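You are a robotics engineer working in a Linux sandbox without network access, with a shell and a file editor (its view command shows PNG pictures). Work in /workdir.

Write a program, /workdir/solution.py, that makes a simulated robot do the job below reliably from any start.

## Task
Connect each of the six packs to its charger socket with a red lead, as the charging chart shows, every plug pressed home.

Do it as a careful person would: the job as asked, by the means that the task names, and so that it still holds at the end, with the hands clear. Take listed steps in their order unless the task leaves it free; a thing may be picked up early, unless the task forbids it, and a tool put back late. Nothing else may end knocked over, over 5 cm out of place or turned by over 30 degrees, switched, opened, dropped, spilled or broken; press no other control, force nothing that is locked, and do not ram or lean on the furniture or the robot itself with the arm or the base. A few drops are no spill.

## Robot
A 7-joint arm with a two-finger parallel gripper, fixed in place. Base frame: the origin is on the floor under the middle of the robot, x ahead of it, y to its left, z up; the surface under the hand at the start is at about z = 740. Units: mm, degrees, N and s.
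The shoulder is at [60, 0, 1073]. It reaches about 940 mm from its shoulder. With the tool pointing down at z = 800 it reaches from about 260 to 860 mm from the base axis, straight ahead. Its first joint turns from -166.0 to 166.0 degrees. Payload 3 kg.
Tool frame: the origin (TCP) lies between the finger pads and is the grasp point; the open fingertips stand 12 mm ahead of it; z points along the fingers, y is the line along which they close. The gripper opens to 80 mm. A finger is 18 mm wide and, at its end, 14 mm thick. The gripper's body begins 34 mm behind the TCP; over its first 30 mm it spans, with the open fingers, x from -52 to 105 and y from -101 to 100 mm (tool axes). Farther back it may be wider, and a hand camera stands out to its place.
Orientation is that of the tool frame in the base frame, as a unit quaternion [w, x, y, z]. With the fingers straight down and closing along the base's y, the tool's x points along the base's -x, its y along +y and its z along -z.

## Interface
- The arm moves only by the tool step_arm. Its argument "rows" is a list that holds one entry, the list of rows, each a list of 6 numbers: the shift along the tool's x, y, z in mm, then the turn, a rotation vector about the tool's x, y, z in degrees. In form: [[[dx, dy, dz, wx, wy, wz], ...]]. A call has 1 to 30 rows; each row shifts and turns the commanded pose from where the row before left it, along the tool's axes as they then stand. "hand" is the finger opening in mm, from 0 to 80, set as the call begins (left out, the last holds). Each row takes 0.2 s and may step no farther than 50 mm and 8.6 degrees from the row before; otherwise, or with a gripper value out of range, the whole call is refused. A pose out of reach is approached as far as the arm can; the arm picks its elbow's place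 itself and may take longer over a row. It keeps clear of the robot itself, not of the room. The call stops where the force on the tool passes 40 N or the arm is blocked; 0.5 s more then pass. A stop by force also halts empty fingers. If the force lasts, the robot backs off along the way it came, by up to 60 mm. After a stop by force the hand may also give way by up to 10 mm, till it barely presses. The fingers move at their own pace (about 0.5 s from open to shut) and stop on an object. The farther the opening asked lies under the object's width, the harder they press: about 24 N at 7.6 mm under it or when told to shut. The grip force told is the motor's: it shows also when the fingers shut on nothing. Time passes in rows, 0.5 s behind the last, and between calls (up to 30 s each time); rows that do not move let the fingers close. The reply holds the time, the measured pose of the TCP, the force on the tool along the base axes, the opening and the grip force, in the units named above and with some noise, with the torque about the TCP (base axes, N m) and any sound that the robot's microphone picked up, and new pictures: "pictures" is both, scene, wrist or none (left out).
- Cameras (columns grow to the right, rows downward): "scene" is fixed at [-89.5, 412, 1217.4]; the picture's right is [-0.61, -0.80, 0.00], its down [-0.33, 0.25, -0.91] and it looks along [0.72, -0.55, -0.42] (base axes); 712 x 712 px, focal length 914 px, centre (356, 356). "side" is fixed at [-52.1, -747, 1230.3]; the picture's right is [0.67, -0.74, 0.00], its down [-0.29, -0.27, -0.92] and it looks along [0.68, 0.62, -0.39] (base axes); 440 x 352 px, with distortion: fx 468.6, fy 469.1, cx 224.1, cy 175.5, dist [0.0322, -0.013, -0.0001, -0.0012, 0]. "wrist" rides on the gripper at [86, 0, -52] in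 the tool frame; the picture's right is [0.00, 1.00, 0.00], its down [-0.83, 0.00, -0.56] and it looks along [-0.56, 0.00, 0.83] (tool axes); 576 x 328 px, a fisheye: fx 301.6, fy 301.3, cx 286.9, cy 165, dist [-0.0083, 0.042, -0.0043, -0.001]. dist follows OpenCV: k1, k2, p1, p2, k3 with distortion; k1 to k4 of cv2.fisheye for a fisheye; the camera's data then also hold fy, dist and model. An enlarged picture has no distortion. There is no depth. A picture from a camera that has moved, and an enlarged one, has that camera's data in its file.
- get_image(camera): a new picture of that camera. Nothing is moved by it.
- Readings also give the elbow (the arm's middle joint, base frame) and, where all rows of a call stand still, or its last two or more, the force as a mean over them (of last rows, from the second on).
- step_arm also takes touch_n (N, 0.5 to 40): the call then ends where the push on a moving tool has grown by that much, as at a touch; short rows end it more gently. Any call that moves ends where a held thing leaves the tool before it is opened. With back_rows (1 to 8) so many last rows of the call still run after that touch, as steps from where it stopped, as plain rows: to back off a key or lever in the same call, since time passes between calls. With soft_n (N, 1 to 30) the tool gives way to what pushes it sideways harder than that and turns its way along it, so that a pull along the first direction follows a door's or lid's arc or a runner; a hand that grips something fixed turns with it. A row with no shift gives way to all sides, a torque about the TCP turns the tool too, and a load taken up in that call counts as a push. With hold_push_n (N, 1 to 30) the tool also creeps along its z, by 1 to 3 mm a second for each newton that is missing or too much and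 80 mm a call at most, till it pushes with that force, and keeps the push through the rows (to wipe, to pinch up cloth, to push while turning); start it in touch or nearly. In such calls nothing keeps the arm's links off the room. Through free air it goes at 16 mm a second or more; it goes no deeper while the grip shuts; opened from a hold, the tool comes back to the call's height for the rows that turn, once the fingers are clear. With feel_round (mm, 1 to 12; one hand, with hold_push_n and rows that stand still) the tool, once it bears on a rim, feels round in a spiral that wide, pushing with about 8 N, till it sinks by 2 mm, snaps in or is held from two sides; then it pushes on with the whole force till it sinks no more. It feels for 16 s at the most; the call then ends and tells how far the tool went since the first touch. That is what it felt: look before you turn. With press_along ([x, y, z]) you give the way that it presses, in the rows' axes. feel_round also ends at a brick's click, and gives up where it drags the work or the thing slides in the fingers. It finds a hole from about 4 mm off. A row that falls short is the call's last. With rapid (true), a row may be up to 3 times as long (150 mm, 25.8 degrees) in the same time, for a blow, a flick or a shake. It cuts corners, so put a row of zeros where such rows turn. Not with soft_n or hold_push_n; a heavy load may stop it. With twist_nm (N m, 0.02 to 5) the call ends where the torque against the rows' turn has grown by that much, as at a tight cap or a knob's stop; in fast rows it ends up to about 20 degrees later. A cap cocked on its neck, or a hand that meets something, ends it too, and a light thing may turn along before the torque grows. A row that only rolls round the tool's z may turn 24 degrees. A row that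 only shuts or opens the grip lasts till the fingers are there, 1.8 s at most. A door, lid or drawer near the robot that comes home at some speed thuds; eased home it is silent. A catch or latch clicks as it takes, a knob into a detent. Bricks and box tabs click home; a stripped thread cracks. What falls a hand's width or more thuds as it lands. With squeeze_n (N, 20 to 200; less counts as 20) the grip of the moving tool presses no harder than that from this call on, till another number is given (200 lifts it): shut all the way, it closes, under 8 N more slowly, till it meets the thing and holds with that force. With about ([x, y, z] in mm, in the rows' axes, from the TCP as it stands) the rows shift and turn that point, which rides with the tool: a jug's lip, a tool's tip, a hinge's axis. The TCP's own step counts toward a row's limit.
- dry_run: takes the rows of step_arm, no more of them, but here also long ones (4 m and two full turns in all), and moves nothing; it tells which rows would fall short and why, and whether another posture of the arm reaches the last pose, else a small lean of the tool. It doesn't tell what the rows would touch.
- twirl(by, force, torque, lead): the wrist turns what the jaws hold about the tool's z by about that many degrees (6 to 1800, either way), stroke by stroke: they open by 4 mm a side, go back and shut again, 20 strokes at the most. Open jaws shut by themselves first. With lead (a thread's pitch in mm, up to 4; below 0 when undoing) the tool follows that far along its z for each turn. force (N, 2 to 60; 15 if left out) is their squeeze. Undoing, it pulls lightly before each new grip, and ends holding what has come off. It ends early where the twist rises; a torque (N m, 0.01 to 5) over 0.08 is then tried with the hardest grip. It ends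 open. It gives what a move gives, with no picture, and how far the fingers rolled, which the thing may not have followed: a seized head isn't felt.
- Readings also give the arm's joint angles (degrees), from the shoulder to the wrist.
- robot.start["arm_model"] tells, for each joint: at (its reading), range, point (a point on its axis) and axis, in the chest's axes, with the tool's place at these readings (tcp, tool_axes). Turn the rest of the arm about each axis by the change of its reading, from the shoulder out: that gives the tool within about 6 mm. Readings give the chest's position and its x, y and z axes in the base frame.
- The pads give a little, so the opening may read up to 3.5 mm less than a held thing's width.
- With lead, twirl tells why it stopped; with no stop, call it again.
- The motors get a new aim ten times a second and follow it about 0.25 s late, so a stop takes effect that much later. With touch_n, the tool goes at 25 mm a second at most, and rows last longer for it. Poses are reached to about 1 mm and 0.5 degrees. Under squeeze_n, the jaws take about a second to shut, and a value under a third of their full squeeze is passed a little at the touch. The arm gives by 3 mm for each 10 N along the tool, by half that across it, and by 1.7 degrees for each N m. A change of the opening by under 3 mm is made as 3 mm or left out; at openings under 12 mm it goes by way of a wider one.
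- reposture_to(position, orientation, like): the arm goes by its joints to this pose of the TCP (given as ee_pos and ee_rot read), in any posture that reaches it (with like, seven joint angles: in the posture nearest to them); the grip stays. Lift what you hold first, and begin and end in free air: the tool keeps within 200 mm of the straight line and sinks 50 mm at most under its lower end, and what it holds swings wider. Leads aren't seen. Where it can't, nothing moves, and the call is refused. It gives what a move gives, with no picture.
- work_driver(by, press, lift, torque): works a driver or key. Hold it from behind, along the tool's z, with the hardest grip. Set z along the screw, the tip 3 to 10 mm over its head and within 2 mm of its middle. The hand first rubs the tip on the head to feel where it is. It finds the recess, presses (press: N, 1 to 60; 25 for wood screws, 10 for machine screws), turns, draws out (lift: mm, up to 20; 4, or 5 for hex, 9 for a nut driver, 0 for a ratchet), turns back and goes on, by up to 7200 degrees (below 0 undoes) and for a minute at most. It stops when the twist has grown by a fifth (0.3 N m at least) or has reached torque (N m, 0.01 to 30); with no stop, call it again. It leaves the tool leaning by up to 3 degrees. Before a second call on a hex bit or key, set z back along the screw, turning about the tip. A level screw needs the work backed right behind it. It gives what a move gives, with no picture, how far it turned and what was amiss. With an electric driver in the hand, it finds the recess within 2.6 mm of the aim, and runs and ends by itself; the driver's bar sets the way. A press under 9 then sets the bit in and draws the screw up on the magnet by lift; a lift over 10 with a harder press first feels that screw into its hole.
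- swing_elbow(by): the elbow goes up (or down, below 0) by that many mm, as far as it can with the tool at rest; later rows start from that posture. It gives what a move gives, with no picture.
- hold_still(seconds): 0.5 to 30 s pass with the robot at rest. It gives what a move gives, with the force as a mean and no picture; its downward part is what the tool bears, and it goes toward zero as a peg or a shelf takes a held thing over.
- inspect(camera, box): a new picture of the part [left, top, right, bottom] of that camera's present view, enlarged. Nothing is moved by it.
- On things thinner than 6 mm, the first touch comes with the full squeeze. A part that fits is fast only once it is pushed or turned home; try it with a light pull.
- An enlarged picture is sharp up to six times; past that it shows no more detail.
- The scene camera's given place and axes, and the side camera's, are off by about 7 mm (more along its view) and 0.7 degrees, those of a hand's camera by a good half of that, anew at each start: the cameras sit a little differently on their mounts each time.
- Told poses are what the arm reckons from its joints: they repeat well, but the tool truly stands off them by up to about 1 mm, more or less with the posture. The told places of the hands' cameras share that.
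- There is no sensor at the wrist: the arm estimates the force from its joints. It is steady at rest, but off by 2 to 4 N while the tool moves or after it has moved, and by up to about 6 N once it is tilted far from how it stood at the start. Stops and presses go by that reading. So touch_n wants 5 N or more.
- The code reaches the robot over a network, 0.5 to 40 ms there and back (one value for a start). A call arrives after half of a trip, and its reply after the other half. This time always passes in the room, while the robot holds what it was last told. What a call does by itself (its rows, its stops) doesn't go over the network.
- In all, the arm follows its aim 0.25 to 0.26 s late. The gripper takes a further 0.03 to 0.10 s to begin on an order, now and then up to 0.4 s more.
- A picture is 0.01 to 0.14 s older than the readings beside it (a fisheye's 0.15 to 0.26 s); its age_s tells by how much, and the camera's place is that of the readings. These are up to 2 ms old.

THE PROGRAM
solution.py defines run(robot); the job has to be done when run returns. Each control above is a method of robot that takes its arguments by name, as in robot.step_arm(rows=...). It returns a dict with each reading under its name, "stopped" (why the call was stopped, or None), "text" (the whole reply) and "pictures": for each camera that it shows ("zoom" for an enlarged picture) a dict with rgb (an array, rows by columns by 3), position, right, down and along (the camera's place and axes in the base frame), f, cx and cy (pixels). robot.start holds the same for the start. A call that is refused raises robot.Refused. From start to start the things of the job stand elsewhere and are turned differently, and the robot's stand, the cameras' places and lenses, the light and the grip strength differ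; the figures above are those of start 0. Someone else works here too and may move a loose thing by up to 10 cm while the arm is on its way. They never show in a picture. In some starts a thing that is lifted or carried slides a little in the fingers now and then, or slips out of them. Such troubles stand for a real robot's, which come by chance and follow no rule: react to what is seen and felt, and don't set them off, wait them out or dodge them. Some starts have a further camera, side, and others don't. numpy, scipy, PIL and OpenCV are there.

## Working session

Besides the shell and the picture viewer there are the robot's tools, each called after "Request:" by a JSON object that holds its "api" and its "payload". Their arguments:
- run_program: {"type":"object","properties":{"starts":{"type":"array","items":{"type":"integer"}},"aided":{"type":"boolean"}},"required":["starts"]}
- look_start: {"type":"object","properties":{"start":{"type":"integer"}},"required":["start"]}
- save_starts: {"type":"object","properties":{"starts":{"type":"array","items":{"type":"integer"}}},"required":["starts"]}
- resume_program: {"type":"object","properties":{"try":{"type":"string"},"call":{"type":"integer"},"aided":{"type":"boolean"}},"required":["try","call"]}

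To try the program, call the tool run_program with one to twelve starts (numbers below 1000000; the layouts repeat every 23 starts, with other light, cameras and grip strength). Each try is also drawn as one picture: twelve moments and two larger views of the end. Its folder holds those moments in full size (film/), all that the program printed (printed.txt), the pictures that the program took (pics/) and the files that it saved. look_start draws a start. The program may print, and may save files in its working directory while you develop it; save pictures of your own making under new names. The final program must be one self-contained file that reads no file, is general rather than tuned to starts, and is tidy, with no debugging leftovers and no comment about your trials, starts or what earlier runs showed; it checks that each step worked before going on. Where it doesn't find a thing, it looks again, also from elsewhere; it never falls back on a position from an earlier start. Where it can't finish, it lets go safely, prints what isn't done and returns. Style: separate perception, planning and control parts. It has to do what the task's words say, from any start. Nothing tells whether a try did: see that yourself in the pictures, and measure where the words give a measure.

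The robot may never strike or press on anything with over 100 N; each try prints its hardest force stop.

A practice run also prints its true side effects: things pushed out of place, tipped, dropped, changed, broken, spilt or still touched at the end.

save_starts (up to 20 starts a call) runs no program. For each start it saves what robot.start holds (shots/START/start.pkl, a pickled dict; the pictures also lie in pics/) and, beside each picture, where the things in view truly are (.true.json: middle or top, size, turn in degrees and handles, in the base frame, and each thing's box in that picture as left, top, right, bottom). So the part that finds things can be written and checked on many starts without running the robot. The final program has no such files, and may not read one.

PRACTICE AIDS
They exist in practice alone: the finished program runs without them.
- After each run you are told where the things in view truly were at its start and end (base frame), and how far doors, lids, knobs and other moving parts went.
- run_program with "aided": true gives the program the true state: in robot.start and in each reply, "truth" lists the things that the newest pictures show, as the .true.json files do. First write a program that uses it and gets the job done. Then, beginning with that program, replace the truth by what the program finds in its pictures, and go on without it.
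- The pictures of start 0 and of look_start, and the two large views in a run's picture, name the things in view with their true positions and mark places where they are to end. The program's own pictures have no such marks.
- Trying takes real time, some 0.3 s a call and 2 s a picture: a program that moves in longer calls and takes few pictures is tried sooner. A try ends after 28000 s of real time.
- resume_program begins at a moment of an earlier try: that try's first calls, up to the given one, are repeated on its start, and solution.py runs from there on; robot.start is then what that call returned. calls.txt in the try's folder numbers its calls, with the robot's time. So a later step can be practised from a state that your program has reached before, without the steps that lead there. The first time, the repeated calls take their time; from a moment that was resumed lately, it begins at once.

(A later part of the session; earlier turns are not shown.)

View /workdir/runs/062_start250/film.png

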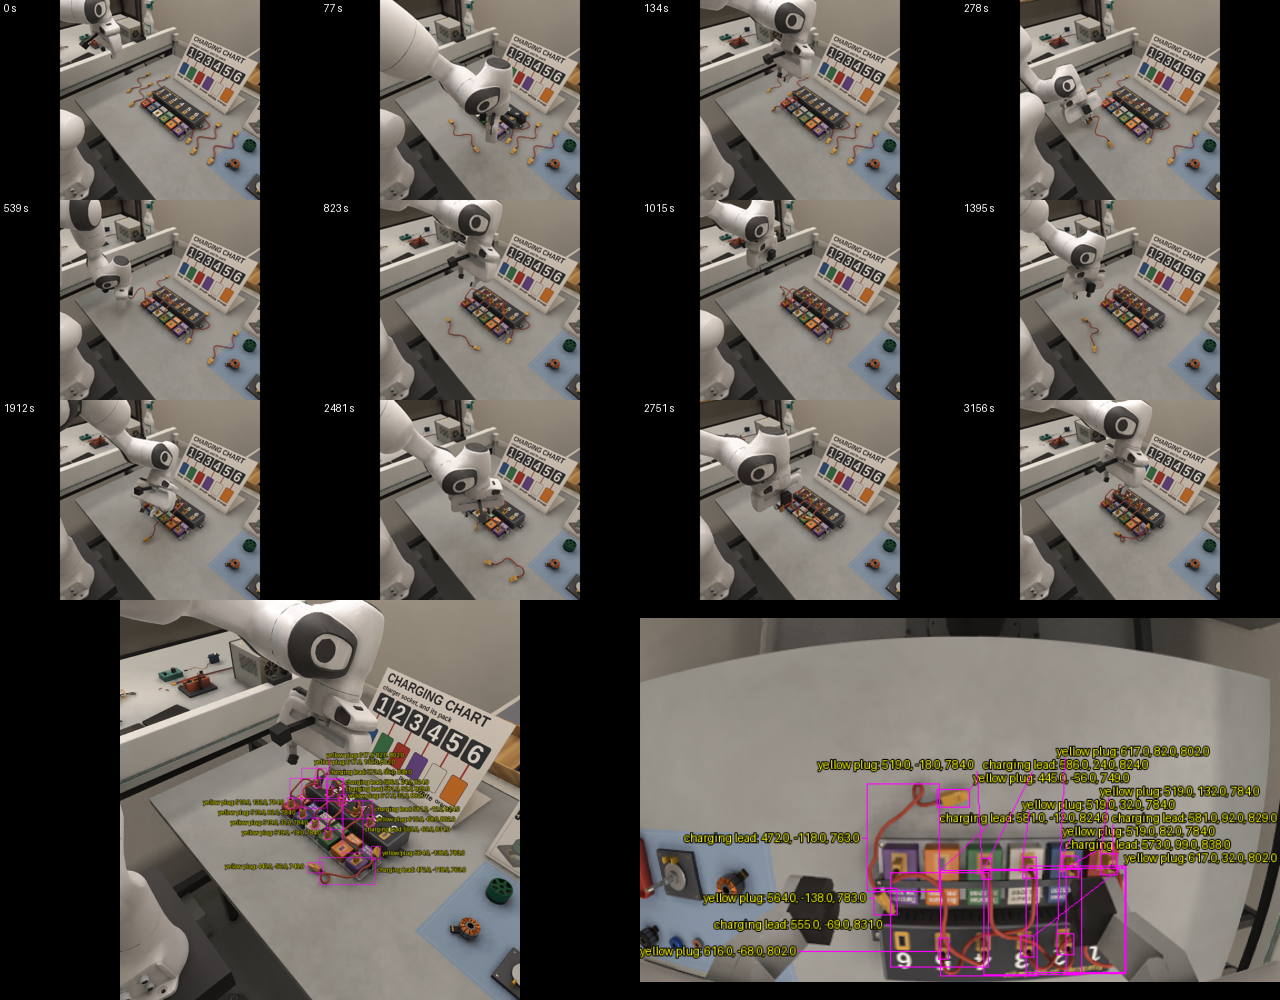

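View /workdir/runs/062_start264/film.png

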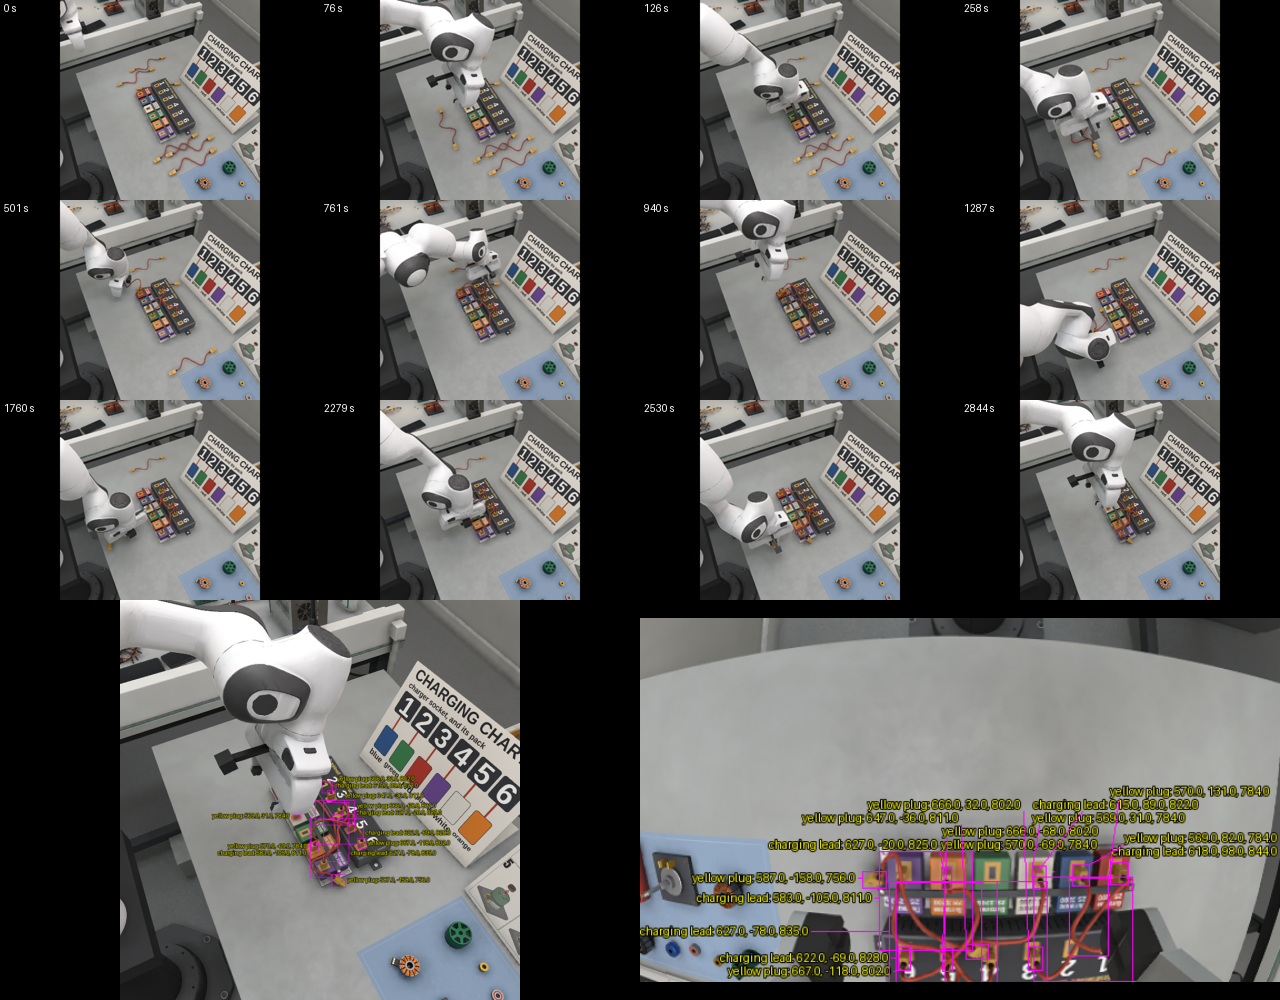

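```bash
cd /workdir; cat src/a_head.py src/j_job.py src/h_arm.py
```

```text
"""Connect six battery packs to their charger sockets, as the charging chart shows.

The plugs lie flat and the sockets face up.  So each lead is first laid out in
front of the packs.  There one plug is gripped steeply, swivelled upright in the
fingers with its tip on the table, measured in the hand and pressed into a pack.
The cable is then traced to its other plug, which goes into the charger likewise.

Lengths are in mm and angles in degrees.  After the survey everything is told in
the station frame: origin on the table under the middle of the row of pack
sockets, x towards the charger, y to the left, z up.  A tool pose is a position,
a heading (the way the tool's x, and so its camera, points), a tilt (by which
the fingers point towards the heading) and a lean (to the side).
"""
import itertools
from collections import Counter
from contextlib import suppress
from dataclasses import dataclass, replace

import cv2
import numpy as np
from scipy import ndimage
from scipy.optimize import least_squares, linear_sum_assignment
from scipy.spatial.distance import cdist
from scipy.spatial.transform import Rotation

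# ---------------------------------------------------------------------------
# Shapes of the things and of the hand
# ---------------------------------------------------------------------------

TABLE_GUESS = 740.0
PITCH = 50.0
ROW_GAP = 97.3
PACK_TOP = 33.0
CHARGER_TOP = 51.0
PACK_FRONT = -17.0
CHARGER_BACK = 165.0
SOCKET_RIM = (16.1, 8.8)
# Lowest and highest corners of the packs, their strap, their plate, the charger, its feet and the chart.
STATION_BOXES = [((PACK_FRONT, -146, 0), (57, 146, PACK_TOP)), ((21, -160, 0), (31, 160, 40)),
                 ((-26, -163, 0), (66, 163, 4)), ((76, -153, 0), (CHARGER_BACK, 153, CHARGER_TOP)),
                 ((108, -178, 0), (137, 178, 7)), ((275, -700, 0), (500, 400, 0.5))]
SOLID_BOXES = [STATION_BOXES[0], STATION_BOXES[3]]
WORK_REACH = (330.0, 520.0)

# A plug's frame has its origin at the tip, x out of the nose and y across the width.
# Its parts: from x, to x, width, thickness, chamfer of the +y side, radius of the edges.
PLUG_PARTS = ((-9.0, 0.0, 13.6, 6.6, 1.4, 1.0),
              (-19.0, -7.1, 15.7, 7.4, 1.9, 0.0),
              (-32.2, -16.5, 16.8, 9.6, 0.0, 1.2))
PLUG_LENGTH, PLUG_WIDTH, PLUG_THICKNESS = 32.2, 17.0, 10.0
BOOT_END, BOOT_RADIUS = 38.7, 3.9
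CABLE_RADIUS = 2.4
CABLE_LENGTH = 218.0
STRIDE = 5.0
SPAN = 0.69  # how far a cable reaches with ease, as a share of its length
GRIP_BEHIND_TIP = 24.5
SEATED_GRIP = 29.0  # how far behind its tip a plug that is in a socket is gripped
HOME_DEPTH = 8.3

CAMERA_AT = np.array([86.0, 0.0, -52.0])
CAMERA_ALONG = np.array([-0.562, 0.0, 0.827])
SHOULDER = np.array([60.0, 0.0, 1073.0])
TRAVEL_HEIGHT = 175.0
LAY_OUT_X = -135.0
STEEPEST_TILT = 46.0
GIVE = 0.35  # mm by which the arm gives for each newton
MOST_STEPS = 45
UP = np.array([0.0, 0.0, 1.0])


class Trouble(Exception):
    """A step did not work."""


# ---------------------------------------------------------------------------
# Geometry
# ---------------------------------------------------------------------------

def vec(*values):
    return np.array(values, float)


def unit(v):
    return v / (np.linalg.norm(v, axis=-1, keepdims=True) + 1e-12)


def turn(rotvec):
    return Rotation.from_rotvec(rotvec, degrees=True).as_matrix()


def towards(heading):
    return vec(np.cos(np.radians(heading)), np.sin(np.radians(heading)), 0)


def heading_of(v):
    return float(np.degrees(np.arctan2(v[1], v[0])))


def nearest_turn(angle, to):
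    """The angle, give or take whole turns, that lies nearest to another."""
    return angle + 360 * round((to - angle) / 360)


def box_points(low, high, spacing):
    sides = [np.linspace(a, b, max(2, int((b - a) / spacing) + 1)) for a, b in zip(low, high)]
    return np.stack(np.meshgrid(*sides), -1).reshape(-1, 3)


def box_distance(points, boxes):
    """How far each point lies from the nearest box; below zero inside it."""
    low, high = np.moveaxis(np.array(boxes, float), 1, 0)
    beyond = np.maximum(low - points[..., None, :], points[..., None, :] - high)
    return (np.linalg.norm(np.maximum(beyond, 0), axis=-1) + np.minimum(beyond.max(-1), 0)).min(-1)


def tool_axes(heading, tilt=0.0, lean=0.0):
    return Rotation.from_euler("ZYX", [heading, -tilt, 180 + lean], degrees=True).as_matrix()


def pose_at(place, heading, tilt=0.0, lean=0.0):
    return vec(*place, heading, tilt, lean)


def raised(pose, by):
    return pose + vec(0, 0, by, 0, 0, 0)


def at_level(pose, z):
    return raised(pose, z - pose[2])


@dataclass
class Frame:
    """A place and three axes (the columns of a matrix)."""
    origin: np.ndarray
    axes: np.ndarray

    def outward(self, points):
        return np.asarray(points, float) @ self.axes.T + self.origin

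    def inward(self, points):
        return (np.asarray(points, float) - self.origin) @ self.axes

    def carry(self, inner):
        return Frame(self.outward(inner.origin), self.axes @ inner.axes)

    def relative(self, outer):
        return Frame(self.inward(outer.origin), self.axes.T @ outer.axes)


def level_frame(x, y, z, heading):
    return Frame(vec(x, y, z), turn([0, 0, heading]))


def tool_frame(pose):
    return Frame(pose[:3], tool_axes(*pose[3:]))


def nominal_sockets():
    """The six pack sockets and the six charger sockets, each row from the left."""
    return np.array([[x, (2.5 - k) * PITCH, z]
                     for x, z in ((0, PACK_TOP), (ROW_GAP, CHARGER_TOP)) for k in range(6)])



# ---------------------------------------------------------------------------
# The job
# ---------------------------------------------------------------------------

def move_lead(arm, site, view, grasp, heading=270):
    """Lay out a loose lead, by about this grasp.  A plug is first measured closely."""
    if grasp.plug is not None:
        rough, grasp = grasp.plug, best_grasp(site, carrying_grasps(measure_plug(arm, site, grasp.plug)), view)
        if grasp is None:
            return site.missed.append(middle_of(rough))
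    pick(arm, site, grasp)
    return lay_out(arm, site, *laying(grasp, heading))


def fetch_lead(arm, site, side):
    """Bring a loose lead, best from this side of the station, to the free part of the table or a step nearer to it."""
    for x, y in ((50, 260), (50, -260), (-110, 320), (-110, -320), (170, 200), (170, -200), (60, 400), (60, -400)):
        view = look_at(arm, site, vec(x, y * side, 0), 370, 328)
        plugs, stretches = loose_plugs(view), cable_stretches(view)
        grasp = best_hold(site, view, plugs, stretches)
        if grasp is not None:
            return move_lead(arm, site, view, grasp)
        sweep = best_rake(site, plugs, stretches)
        if sweep is not None:
            return rake(arm, site, *sweep)
    site.start_afresh()
    raise Trouble("no loose lead is found")


def take_loose_lead(arm, site, side):
    """Grip a lead, best one for this side, by a plug that points the way the hand will face at the pack.

    Returns the grasp and that heading."""
    for swerve, tilt in ((0, 30), (0, 30), (25, 20), (-25, 20), (0, 10), (0, 30)):
        rest(arm)
        view = look_at(arm, site, vec(-110, 0, 0), 370, 440, 180 + swerve, tilt)
        plugs = [plug for plug in loose_plugs(view) if in_front(middle_of(plug))]
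        stretches = [(place, way, lead) for place, way, lead in cable_stretches(view)
                     if in_front(lead.origin + [20, 0, 0])]
        ends = laid_ends(site, view, plugs, side)
        for plug, heading in ends[:1 if site.laid < 3 else 3]:
            grasp = first_grasp(site, measure_plug(arm, site, plug)) if lies_ready(site, plug, heading) else None
            if grasp is not None:
                pick(arm, site, grasp)
                return grasp, heading
        plug, heading = ends[0] if ends else (None, 270)
        grasp = None if plug is None or site.misled(plug) else best_grasp(site, carrying_grasps(plug), view)
        grasp = grasp or best_hold(site, view, plugs, stretches)
        if grasp is None:
            fetch_lead(arm, site, side)
        else:
            move_lead(arm, site, view, grasp, heading)
    raise Trouble("no lead could be laid out")


def begin_lead(arm, site, chart):
    """Plug a loose lead into one of the free packs."""
    packs = set(range(6)) - site.plugged
    grasp, heading = take_loose_lead(arm, site, side_of(next_pack(chart, packs)))
    plug_into_pack(arm, site, arm.tool.relative(grasp.plug), next_pack(chart, packs, trailing_side(heading)), heading)


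def finish_lead(arm, site, pack, socket, attempt):
    """Plug a lead's free end into the charger or, where it can't be gripped for that, draw it to the front."""
    rest(arm)
    cables, path = trace_lead(arm, site, pack)
    grasp = second_grasp(site, cables, path, measure_end(arm, site, path))
    if grasp is None:
        return draw_forward(arm, site, cables, path, attempt)
    grasp = pick(arm, site, grasp)
    held = arm.tool.relative(grasp.plug)
    if grasp.pose[0] > PACK_FRONT:
        place = front_place(site.anchor, 135 if grasp.pose[3] < 180 else 225, CABLE_LENGTH)
        carry_round(arm, site.anchor, place)
    else:
        place = turned_along(site.anchor, grasp.pose, free_spot(site, grasp.pose, 180))
    return plug_into_charger(arm, site, held, place, socket)


def advance(arm, site, chart, attempts):
    """Finish the lead that is half done, or begin the next.  A lead that can't be finished is taken out again."""
    half_done = [pack for pack, socket in enumerate(chart) if (pack in site.plugged) != (socket in site.plugged)]
    site.anchor = None
    if not half_done:
        return begin_lead(arm, site, chart)
    pack = half_done[0]
    attempts[pack] += 1
    if pack in site.plugged and attempts[pack] % 9:
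        site.anchor = site.sockets[pack]
        return finish_lead(arm, site, pack, chart[pack], attempts[pack])
    unplug(arm, site, pack if pack in site.plugged else chart[pack])
    return lay_out(arm, site, 270, -110)


def secure_plugs(arm, site, presses):
    """Look at the plugs, and press home one that is not.  Returns whether nothing is left to be done."""
    arm.sounds.clear()
    views = check_plugs(arm, site)
    for socket, seat in site.unseated.items():
        if seat is not None and presses[socket] < 3:
            presses[socket] += 1
            reseat(arm, site, Cables(views), socket, seat)
            return False
    return len(site.plugged) == 12


def connect_all(arm, site, chart):
    """Join the packs to their sockets.  The plugs are checked at the end, and when one is heard to pop out."""
    attempts, presses = Counter(), Counter()
    for _ in range(MOST_STEPS):
        try:
            if len(site.plugged) < 12 and "pop" not in arm.sounds:
                advance(arm, site, chart, attempts)
            elif secure_plugs(arm, site, presses):
                return
        except Trouble as trouble:
            print(f"Not yet: {trouble}.")
            free_the_hand(arm, site)
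    with suppress(Trouble):
        check_plugs(arm, site)


def report(site, chart):
    for pack, socket in enumerate(chart):
        if not {pack, socket} <= site.plugged:
            state = "NOT connected"
        elif {pack, socket} & set(site.unseated):
            state = "connected, but a plug is NOT seen to be home"
        else:
            state = "connected"
        print(f"Pack {pack + 1} from the left, charger socket {socket - 5}: {state}.")


def run(robot):
    arm = Arm(robot)
    try:
        site = find_site(arm)
        chart = read_chart(arm, site)
    except Trouble as trouble:
        print(f"No pack is connected: {trouble}.")
        return
    connect_all(arm, site, chart)
    rest(arm)
    report(site, chart)


# ---------------------------------------------------------------------------
# Control: the arm
# ---------------------------------------------------------------------------

class Arm:
    """Moves the tool through poses (x, y, z, heading, tilt, lean) of the working frame."""

    def __init__(self, robot):
        self.robot = robot
        self.frame = level_frame(0, 0, 0, 0)
        self.mount = np.zeros(6)
        self.gains = None
        self.sounds = []
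        self.reply = robot.start
        self.aim = self.tool

    @property
    def tool(self):
        w, x, y, z = self.reply["ee_rot"]
        return self.frame.relative(Frame(vec(*self.reply["ee_pos"]), Rotation.from_quat([x, y, z, w]).as_matrix()))

    @property
    def pose(self):
        """The commanded pose; its heading counts the turns of the wrist."""
        joints = self.reply["joint angles"]
        wound = 180 + joints[0] + joints[2] - joints[6] - heading_of(self.frame.axes[:, 0])
        heading, dip, roll = Rotation.from_matrix(self.aim.axes).as_euler("ZYX", degrees=True)
        return pose_at(self.aim.origin, nearest_turn(heading, wound), -dip, roll % 360 - 180)

    @property
    def force(self):
        return vec(*self.reply["force"]) @ self.frame.axes

    @property
    def opening(self):
        return self.reply["grip_width"]

    @property
    def holding(self):
        return 2.5 < self.opening < 25 and self.reply["gripper_force"] > 10

    def work_in(self, frame):
        """Make a frame, told in the present working frame, the working frame."""
        self.aim = frame.relative(self.aim)
        self.frame = self.frame.carry(frame)

    def _send(self, rows, end, **options):
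        try:
            self.reply = self.robot.step_arm(rows=[rows], **options)
        except self.robot.Refused as refusal:
            return str(refusal)
        self.sounds += str(self.reply.get("heard") or "").replace(",", " ").split()
        short = "out of reach" in self.reply["text"] or np.linalg.norm(self.tool.origin - end.origin) > 18
        stopped = self.reply["stopped"] or ("it fell short" if short else None)
        self.aim = self.tool if stopped else end
        return stopped

    def _rows(self, poses, step, swing):
        """The rows that lead through the poses in straight lines, and where each of them ends."""
        rows, aims, here = [], [self.aim], self.pose
        for pose in poses:
            change = pose - here
            count = int(max(np.linalg.norm(change[:3]) / step, abs(change[3:]).sum() / swing)) + 1
            for part in np.arange(1, count + 1) / count:
                wanted = aims[-1].relative(tool_frame(here + part * change))
                # The robot takes rows to a tenth; what is rounded off is made up in the next row.
                row = np.round([*wanted.origin, *Rotation.from_matrix(wanted.axes).as_rotvec(degrees=True)], 1)
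                rows.append(row.tolist())
                aims.append(aims[-1].carry(Frame(row[:3], turn(row[3:]))))
            here = pose
        return rows, aims[1:]

    def can(self, *poses):
        """Whether the arm, from its present posture, can go through these few poses."""
        try:
            return "fall short" not in self.robot.dry_run(rows=[self._rows(poses, 200, 30)[0]])["text"]
        except self.robot.Refused:
            return False

    def move(self, *poses, step=40.0, swing=8.0, settle=0, **options):
        """Go through the poses.  Returns why it stopped short, or None."""
        rows, aims = self._rows(poses, step, swing)
        rows += [[0.0] * 6] * settle
        aims += aims[-1:] * settle
        for first in range(0, len(rows), 30):
            stopped = self._send(rows[first:first + 30], aims[:first + 30][-1], **options)
            if stopped:
                return stopped
        return None

    def go(self, *poses, **options):
        """Go through the poses in free air, and make sure of getting there."""
        stopped = self.move(*poses, **options)
        if stopped:
            raise Trouble(f"the arm was stopped on its way ({stopped})")

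    def stay(self, rows=1, **options):
        return self._send([[0.0] * 6] * rows, self.aim, **options)

    def unwind(self):
        """In free air, bring the elbow back into the arm's plane if it has wandered off sideways."""
        joints, position, orientation = (self.reply[key] for key in ("joint angles", "ee_pos", "ee_rot"))
        if abs(joints[2]) > 20:
            bearing = heading_of(position)
            wrist = 180 + bearing - self.pose[3] - heading_of(self.frame.axes[:, 0])
            like = [bearing, -15.0, 0.0, joints[3], 0.0, 55.0, float(wrist)]
            try:
                self.reply = self.robot.reposture_to(position=position, orientation=orientation, like=like)
            except self.robot.Refused:
                return
            self.aim = self.tool

    def look(self, size, at=(288, 164)):
        """An enlarged picture of a square of the hand camera's view."""
        half = size // 2
        box = [max(at[0] - half, 0), max(at[1] - half, 0), min(at[0] + half, 576), min(at[1] + half, 328)]
        picture = self.robot.inspect(camera="wrist", box=box)["pictures"]["zoom"]
        if self.gains is None:
            self.gains = white_balance(picture["rgb"])
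        axes = Rotation.from_matrix(np.array([picture[key] for key in ("right", "down", "along")]).T).as_matrix()
        told = self.tool.relative(self.frame.relative(Frame(vec(*picture["position"]), axes)))
        return View(picture["rgb"].astype(np.float32) * self.gains, self.tool, told,
                    picture["f"], vec(picture["cx"], picture["cy"]), self.mount)

    def way_to(self, goal):
        """The poses that lead to a goal over the top of the leads."""
        return [at_level(pose, TRAVEL_HEIGHT) for pose in (self.pose, goal) if pose[2] < TRAVEL_HEIGHT] + [goal]

    def travel(self, goal, **options):
        self.go(*self.way_to(goal), **options)
```

```bash
cd /workdir; cat src/i_skills.py
```

```text
# ---------------------------------------------------------------------------
# Control: looking
# ---------------------------------------------------------------------------

def view_of(arm, site, target, distance, size, heading=180.0, tilt=30.0):
    """A view of a place, from as near to the wanted pose as the arm reaches."""
    heading = np.clip(heading, *np.add(site.headings(target), (12, -12)))
    poses = (viewpoint(target, distance * nearer, heading + swerve, tilt - less)
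             for nearer in (1, 0.9, 0.75) for swerve in (0, -25, 25, -50, 50) for less in (0, 10, 20, 30, 40, -10))
    pose = next((pose for pose in poses if site.reaches(pose) and arm.can(*arm.way_to(pose))), None)
    if pose is None:
        raise Trouble("a place that has to be looked at is out of reach")
    arm.travel(pose, settle=3, hand=80)
    return arm.look(size)


def look_at(arm, site, *where):
    """A view in which only the loose plugs are yellow."""
    view = view_of(arm, site, *where)
    black_out(view, site.yellow_parts())
    return view


def rest(arm):
    """Take the empty hand up in front of the packs, with the arm in its plain posture."""
    arm.move(at_level(arm.pose, max(arm.pose[2], TRAVEL_HEIGHT)))
    for _ in range(2):
        stopped = arm.move(pose_at((-85, 0.5 * arm.pose[1], 310), 180, 25))
        arm.unwind()
        if not stopped:
            return


def find_site(arm):
    """Look round till the station is found, and measure it."""
    scene = arm.robot.start["pictures"]["scene"]
    watched = scene["position"] + scene["along"] * (TABLE_GUESS - scene["position"][2]) / scene["along"][2]
    for swerve, away in itertools.product((0, 25, -25, 50, -50), (560, 480)):
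        bearing = heading_of(watched) + swerve
        arm.move(viewpoint(towards(bearing) * away + UP * TABLE_GUESS, 410, 180 + bearing, 34), settle=2, hand=80)
        station = find_station(arm.look(440), TABLE_GUESS)
        if station is not None:
            arm.work_in(station)
            return measure_site(arm)
    raise Trouble("the charger and the packs are not to be seen")


def measure_site(arm):
    """Measure the sockets, and with them the camera's mount, from all round."""
    for shift in (0, 25, -25):
        views = []
        for y, distance, heading, tilt in ((0, 320, 180, 34), (0, 280, 95, 34), (0, 240, 95, 0),
                                           (0, 280, 270, 40), (60, 190, 270, 0), (-70, 190, 270, 0)):
            arm.move(viewpoint(vec(ROW_GAP / 2, y + shift, 40), distance, heading, tilt), settle=3)
            views.append(arm.look(280))
        found = calibrate(views, level_frame(0, 0, 0, 0))
        if found is not None:
            arm.mount, station, sockets = found
            arm.work_in(station)
            return Site(arm.frame, sockets)
    raise Trouble("the sockets could not be measured")


def read_chart(arm, site):
    """For each pack the socket that the chart gives it."""
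    for y, z in ((0, 300), (70, 330), (-70, 330), (0, 360)):
        packs = pack_colours(look_at(arm, site, vec(0, y / 2, PACK_TOP), z + 20, 328))
        arm.travel(pose_at((90, y, z), 180, -14), settle=3)
        swatches = chart_colours(arm.look(440))
        numbers = None if swatches is None else match_colours(packs, swatches)
        if numbers is not None:
            return [6 + number for number in numbers]
    raise Trouble("the chart could not be read")


def measure_plug(arm, site, rough):
    """A plug's frame from two close views, given roughly where it is."""
    middle = middle_of(rough)
    heading = np.clip(nearest_turn(heading_of(rough.axes[:, 0]), 225), *np.add(site.headings(middle), (50, -50)))
    first = 38 if arm.pose[3] > heading else -38
    outlines = []
    site.missed.append(middle)
    for swerve, tilt in ((first, 0), (-first, 0), (0, 30), (2 * first, 15), (-2 * first, 15)):
        outline = outline_at(look_at(arm, site, middle, 275, 110, heading + swerve, tilt), middle, 26)
        if outline is not None:
            fits = [fit_anyhow([other, outline], meeting_point([other, outline])) for other in outlines]
            plug, miss = min(fits, key=lambda fit: fit[1], default=(None, np.inf))
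            if miss < 1.0 and -3 < lowest_point(plug) < 130:
                site.missed.pop()
                return plug
            outlines.append(outline)
    raise Trouble("a plug is not seen clearly where it was")


def trace_lead(arm, site, pack):
    """Look from several sides till the lead in a pack can be followed.  Returns the cables and the lead's path.

    If its end stays unclear, only the first part of the path is returned."""
    side, views = site.trailing[pack], []
    for x, y, swerve, tilt in ((-30, 50, 0, 32), (-30, 60, -65, 8), (-10, 40, 0, 0), (-30, 40, 65, 8),
                               (50, 70, 20, 32), (50, -60, 0, 28), (-30, -60, -30, 20)):
        target = vec(x, site.sockets[pack][1] + side * y, 45)
        views.append(look_at(arm, site, target, 325, 328, 180 + side * swerve, tilt))
        if len(views) > 3:
            cables = Cables(views)
            path, clear = cables.follow(site.plug_in(pack))
            if clear:
                return cables, path
    return cables, path[:28]


def measure_end(arm, site, path):
    """The plug at the end of a traced lead; None if the trace stops short of it or it is not seen clearly."""
    rough = plug_at_end(path)
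    if len(path) * STRIDE < CABLE_LENGTH - 20:
        return None
    try:
        plug = measure_plug(arm, site, rough)
    except Trouble:
        return None
    ends = along_plug(plug, np.arange(BOOT_END - 12, BOOT_END + 12))
    return plug if cdist(ends, path[-1:]).min() < 8 and plug.axes[:, 0] @ rough.axes[:, 0] > 0.6 else None


def see_held(arm, reach):
    """The plug in the hand, in the tool's frame, given about how far it reaches beyond the TCP; None if unclear."""
    arm.stay(2)
    if arm.opening < PLUG_THICKNESS - 3.5:
        raise Trouble("the plug has slipped out of the fingers")
    return fit_held(arm.look(138, at=(287, 259)), reach if arm.opening < PLUG_WIDTH - 4 else None)


def measure_held(arm, reach):
    """The plug in the hand, looked at against another background if need be."""
    for _ in range(2):
        held = see_held(arm, reach)
        if held is not None:
            return held
        arm.go(arm.pose + vec(-12, 0, 5, 0, 0, 0))
    raise Trouble("the plug in the hand is not seen clearly")


def measure_again(arm, held):
    """The upright plug in the hand once more.  A change counts when it is also seen against another background."""
    seen = [held]
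    for _ in range(4):
        now = see_held(arm, reach_of(held))
        if now is not None and dip_of(now) > 40:
            if any(abs(dip_of(now) - dip_of(before)) < 6 and np.linalg.norm(now.origin - before.origin) < 2.2
                   for before in seen):
                return now
            seen.append(now)
        arm.go(arm.pose + vec(-11, 0, 0, 0, 0, 0))
    return held


def check_plugs(arm, site):
    """Look at all plugs from several sides, and note those that are out or not home.  Returns the views."""
    rest(arm)
    sides = ((75, 95, 5), (-75, 95, 5), (-75, 180, 0), (75, 180, 0), (75, 270, 5), (-75, 270, 5))
    views = [view_of(arm, site, vec(ROW_GAP / 2, y, 60), 250, 280, heading, tilt) for y, heading, tilt in sides]
    seats = {socket: seat_of(views, site.plug_in(socket)) for socket in site.plugged}
    site.plugged -= {socket for socket in seats if seats[socket] is None and seen_empty(views, site.sockets[socket])}
    site.unseated = {socket: seats[socket] for socket in site.plugged if not is_home(seats[socket])}
    return views


# ---------------------------------------------------------------------------
# Control: handling
# ---------------------------------------------------------------------------

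def come_down(arm, pose):
    arm.move(pose, step=4, touch_n=7)
    if arm.tool.origin[2] > pose[2] + 4:
        raise Trouble("the fingers came down on something")


def follow_plug(arm, site, grasp):
    """Go after a free plug if the hand, bearing on its cable, has pushed it ahead.  Returns the grasp as it is then."""
    for _ in range(3):
        arm.stay(2)
        view = arm.look(220, at=(287, 218))
        black_out(view, site.yellow_parts())
        plug = plug_near(view, grasp.plug)
        moved = plug is not None and np.linalg.norm(along_plug(plug, 27) - along_plug(grasp.plug, 27)) > 5.5
        better = grasp_like(site, grasp, plug) if moved else None
        if better is None:
            break
        grasp = better
        arm.go(raised(arm.pose, 12), raised(grasp.pose, 12), step=6, swing=4, hand=grasp.opening)
        come_down(arm, grasp.pose)
    return grasp


def pick(arm, site, grasp):
    """Lower the open fingers round a thing and shut them on it.  Returns the grasp as it was made."""
    site.tried.append(grasp.pose)
    back = pose_at(UP - min(np.tan(np.radians(grasp.pose[4])), 0) * towards(grasp.pose[3]), 0)
    hover = grasp.pose + 60 * back
    arm.travel(at_level(hover, max(hover[2], TRAVEL_HEIGHT + 15)), hand=grasp.opening)
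    arm.unwind()
    arm.go(hover)
    arm.go(grasp.pose + 14 * back, step=15)
    come_down(arm, grasp.pose)
    if site.anchor is not None and grasp.plug is not None:
        grasp = follow_plug(arm, site, grasp)
    if arm.stay(4, hand=0):
        arm.move(raised(grasp.pose, 1.5), step=4)
        arm.stay(4, hand=0)
    if not (arm.holding and grasp.width - 3.5 < arm.opening < grasp.width + 3):
        arm.stay(3, hand=grasp.opening)
        raise Trouble("the fingers did not shut on what they were meant to")
    return grasp


def let_go(arm, ahead=0, wide=0):
    """Open the fingers a little and take the hand up.

    A cable may catch on the pads: where there is room, the hand first draws ahead, or opens wide on the way."""
    opening = min(arm.opening + 16, 80)
    if arm.stay(3, hand=opening):
        arm.stay(3, hand=opening)
    aside = arm.pose + pose_at(ahead * (towards(arm.pose[3]) + UP / 4), 0)
    arm.go(aside, raised(aside, 30), step=8)
    if wide > opening:
        arm.stay(3, hand=wide)
    arm.move(at_level(arm.pose, max(arm.pose[2], TRAVEL_HEIGHT)), step=20)


def lay_out(arm, site, heading, y):
    """Take the held lead to the free part of the table and lay it down along the packs, trailing the hand to y."""
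    here = arm.pose
    arm.go(at_level(here, max(here[2], 90)), pose_at((LAY_OUT_X, here[1], max(here[2], 190)), here[3]),
           pose_at((LAY_OUT_X, here[1] * 0.7, 270), heading), pose_at((LAY_OUT_X, -1.1 * y, 270), heading),
           step=22, settle=2)
    if not arm.holding:
        raise Trouble("a lead has slipped out of the fingers")
    set_down(arm, pose_at((LAY_OUT_X, y, 0), heading, *here[4:]))
    site.note_laid()


def set_down(arm, pose):
    """Put down what the hand holds: go down to a pose, or till the table is felt or just under the fingers."""
    down = at_level(pose, max(pose[2], fingertip_drop(tool_frame(pose).axes, arm.opening) + 1))
    arm.go(at_level(down, max(down[2] + 10, 42)), step=18)
    arm.move(down, step=4, touch_n=7)
    let_go(arm, wide=60)


def carry_round(arm, anchor, goal, length=CABLE_LENGTH):
    """Lift the held end of a lead and take it round its anchor to above a goal."""
    way = orbit(anchor, arm.pose, goal, length)
    arm.go(at_level(arm.pose, max(arm.pose[2] + 10, way[0][2] - 20)), *way, step=12, swing=6)


def draw_forward(arm, site, cables, path, attempt):
    """Pinch a plugged lead's cable and put its free end down in front of the packs."""
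    grasp = best_grasp(site, among(cables, path, pinch_grasps(path)))
    if grasp is None:
        raise Trouble("the hand has no room at the free end of a lead")
    pick(arm, site, grasp)
    at = int(np.argmin(cdist(path, grasp.pose[None, :3])))
    place = front_place(site.anchor, draw_azimuth(site.anchor, plug_at_end(path), grasp.pose[3], attempt), at * STRIDE)
    carry_round(arm, site.anchor, place, at * STRIDE)
    set_down(arm, at_level(place, (CABLE_LENGTH - at * STRIDE) / 2))
    site.note_laid()


def rake(arm, site, start, end):
    """Bring the shut fingers down beside the station and sweep a cable away from it."""
    site.tried.append(start)
    arm.travel(at_level(end, 130), hand=0)
    arm.go(at_level(0.8 * start + 0.2 * end, 70), raised(start, 14), step=12)
    arm.move(start, step=4, touch_n=7)
    arm.go(raised(end, arm.pose[2] - start[2]), step=8)
    arm.go(at_level(end, 130), step=20)


def swivel_pose(arm, site, place):
    """A spot of the table and a heading, near to those of a pose, at which the arm can swivel a plug."""
    stages = ((60, 15), (30, -33), (30, 0), (60, 15), (120, 10))
    for pose in swivel_poses(site, place):
        if arm.can(*(pose + vec(0, 0, z, 0, tilt, 0) for z, tilt in stages)):
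            return pose
    raise Trouble("the arm has no room to swivel a plug")


def stand_up(arm, site, expected, place):
    """Swivel the plug upright in the fingers, with its tip on the table, about in a given pose.

    expected tells about how the plug lies in the hand."""
    arm.go(at_level(arm.pose, max(arm.pose[2], 50)), step=15)
    spot = swivel_pose(arm, site, place)
    lookout = spot + vec(0, 0, 60, 0, 15, 0)
    arm.go(lookout, step=15, swing=5)
    held = measure_held(arm, reach_of(expected))
    if abs(dip_of(held) - dip_of(expected)) > 7:
        held = expected
    load = np.clip(0.42 * arm.reply["gripper_force"] + 1, 12, 20)
    for attempt in range(7):
        if (attempt > 0 and abs(dip_of(held) - 90.5) < 4 + 1.5 * attempt) or held.origin[2] < 20:
            break
        path = swivel_path(held, spot[:3], spot[3], load)
        arm.go(raised(path[0], 14), step=15)
        arm.move(*path, step=3, swing=5, settle=1)
        reach = arm.tool.origin[2]
        arm.go(raised(path[-1], 15), lookout, step=15)
        before, held = held, measure_held(arm, reach)
        if (90 - dip_of(held)) / (90 - dip_of(before)) > 0.5:
            load = min(load + 3.5, 26)
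    if not stands_upright(held):
        raise Trouble("the plug would not stand upright in the fingers")
    return held


def push_down(arm, force, unloaded):
    """Lower the tool till it bears so much more than unloaded.  Returns the height it has then."""
    for _ in range(10):
        missing = force + unloaded - arm.force[2]
        if missing < 1.5 or arm.move(raised(arm.pose, -np.clip(missing * GIVE, 1, 4)), step=2):
            break
    return arm.tool.origin[2]


def press_in(arm, aim, wiggle):
    """From above a socket, feel for its hole with the held plug and press it in.  Whether it has snapped home."""
    arm.go(raised(aim, 20), step=12)
    arm.go(raised(aim, 3), step=5, settle=1)
    unloaded, heard = arm.force[2], len(arm.sounds)
    arm.move(raised(aim, -3), step=2)
    arm.move(*stirring(aim, wiggle))
    if push_down(arm, 17, unloaded) < aim[2] - 1.2:
        for force in (21, 26):
            push_down(arm, force, unloaded)
            if "snap" in arm.sounds[heard:] and arm.tool.origin[2] < aim[2] - 5:
                arm.move(at_level(arm.pose, arm.tool.origin[2] - 1), step=4)
                return True
    arm.move(raised(aim, 10), step=4)
    return False


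def press_home(arm, held, socket, height):
    """From a little way off a socket, bring the held plug over it at this height and press it home.

    Returns None when it is home; else the hand comes back, and what is returned is how it holds the plug."""
    lookout = arm.pose
    for number, (dx, dy) in enumerate(((0, 0), (0, 0), (0, 2.2), (0, -2.2), (1.8, 0), (-1.8, 0))):
        held = measure_again(arm, held)
        if not stands_upright(held):
            break
        mouth = over_socket(held, socket + [dx, dy, 0], lookout[3])
        arm.go(at_level(mouth, height), step=12)
        if press_in(arm, mouth, 3 * (number > 0)):
            return None
        arm.go(at_level(mouth, height), lookout, step=12)
    return held


def plug_into_pack(arm, site, held, pack, heading):
    """Stand the held plug up, let the lead hang, trail it up to a pack from the front and press the plug in."""
    socket, side = site.sockets[pack], trailing_side(heading)
    place = pose_at(arm.pose[:3], np.clip(heading, arm.pose[3] - 45, arm.pose[3] + 45))
    heading = heading if across_width(held) else 360
    for _ in range(2):
        held = stand_up(arm, site, held, place)
        arm.go(at_level(arm.pose, 120), pose_at((-155, socket[1] - 20 * side, 250), heading), step=25, settle=2)
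        arm.go(pose_at((-60, socket[1] - 10 * side, 90), heading), step=15)
        held = press_home(arm, held, socket, 88)
        if held is None:
            site.note_plugged(pack)
            site.trailing[pack] = side
            return let_go(arm)
        arm.go(pose_at((LAY_OUT_X, socket[1] - 60 * side, 200), heading), at_level(place, 120), step=18)
    raise Trouble("a plug would not go into its pack")


def plug_into_charger(arm, site, held, place, socket):
    """Stand a lead's free plug up near a place, carry it round its pack and press it into the charger."""
    anchor, target = site.anchor, site.sockets[socket]
    behind = 1 if target[1] < anchor[1] else -1
    for _ in range(3):
        held = stand_up(arm, site, held, place)
        if "pop" in arm.sounds:
            raise Trouble("a plug has come out of its socket")
        heading = 180 + 90 * behind if across_width(held) else 360
        lookout = target + ([-35, 0, 0] if across_width(held) else [-25, 25 * behind, 0])
        way = [arm.pose] + orbit(anchor, arm.pose, over_socket(held, lookout, heading))
        arm.go(*way, step=12, swing=6)
        try:
            held = press_home(arm, held, target, tether_height(anchor, over_socket(held, target, heading)))
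        finally:
            if held is not None and arm.holding:
                arm.go(at_level(arm.pose, tether_height(anchor, arm.pose)), *way[::-1], step=12, swing=6)
        if held is None:
            site.note_plugged(socket)
            return let_go(arm, ahead=22 if heading == 360 else 0)
    raise Trouble("a plug would not go into the charger")


def reseat(arm, site, cables, socket, seat):
    """Grip a plug that stands out or askew, right it and press it home."""
    grasp = pick(arm, site, pressing_grasp(site, cables, socket, seat))
    mouth, unloaded = pose_at(site.sockets[socket] + SEATED_GRIP * UP, grasp.pose[3]), arm.force[2]
    arm.move(at_level(mouth, grasp.pose[2] - 1), step=2, swing=3)
    if push_down(arm, 24, unloaded) < mouth[2] - 4:
        arm.move(at_level(arm.pose, arm.tool.origin[2] - 1), step=4)
    elif not any(press_in(arm, mouth + pose_at(shift * towards(mouth[3]), 0), 3) for shift in (0, 2.2, -2.2, 4, -4)):
        site.plugged.discard(socket)
        raise Trouble("a plug would not go back into its socket")
    let_go(arm)


def unplug(arm, site, socket):
    """Pull a plug out of its socket and lift its lead clear of the others."""
    grasp = seated_grasps(site, socket, np.zeros(3))[0]
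    pick(arm, site, grasp)
    site.plugged.discard(socket)
    arm.go(raised(grasp.pose, 20), step=4)
    arm.go(at_level(grasp.pose, 270), step=15)


def free_the_hand(arm, site):
    """Put down in front of the packs whatever the hand holds; take it up, open wide so that no cable catches."""
    here = arm.pose
    if arm.holding:
        spot, height = pose_at(free_spot(site, here, here[3]), here[3]), max(here[2], 120)
        if here[0] > -60:
            arm.move(at_level(here, height), pose_at((-60, here[1], 120), here[3]), step=15)
        arm.move(at_level(spot, 55), step=15)
        arm.move(at_level(spot, 14), step=5, touch_n=6)
        with suppress(Trouble):
            let_go(arm, wide=60)
    elif here[2] < 100 and site.room(raised(here, 30), 70) > 3:
        arm.move(raised(here, 30), step=8)
        arm.stay(3, hand=70)
    arm.move(at_level(arm.pose, max(arm.pose[2], TRAVEL_HEIGHT)), step=12)
```

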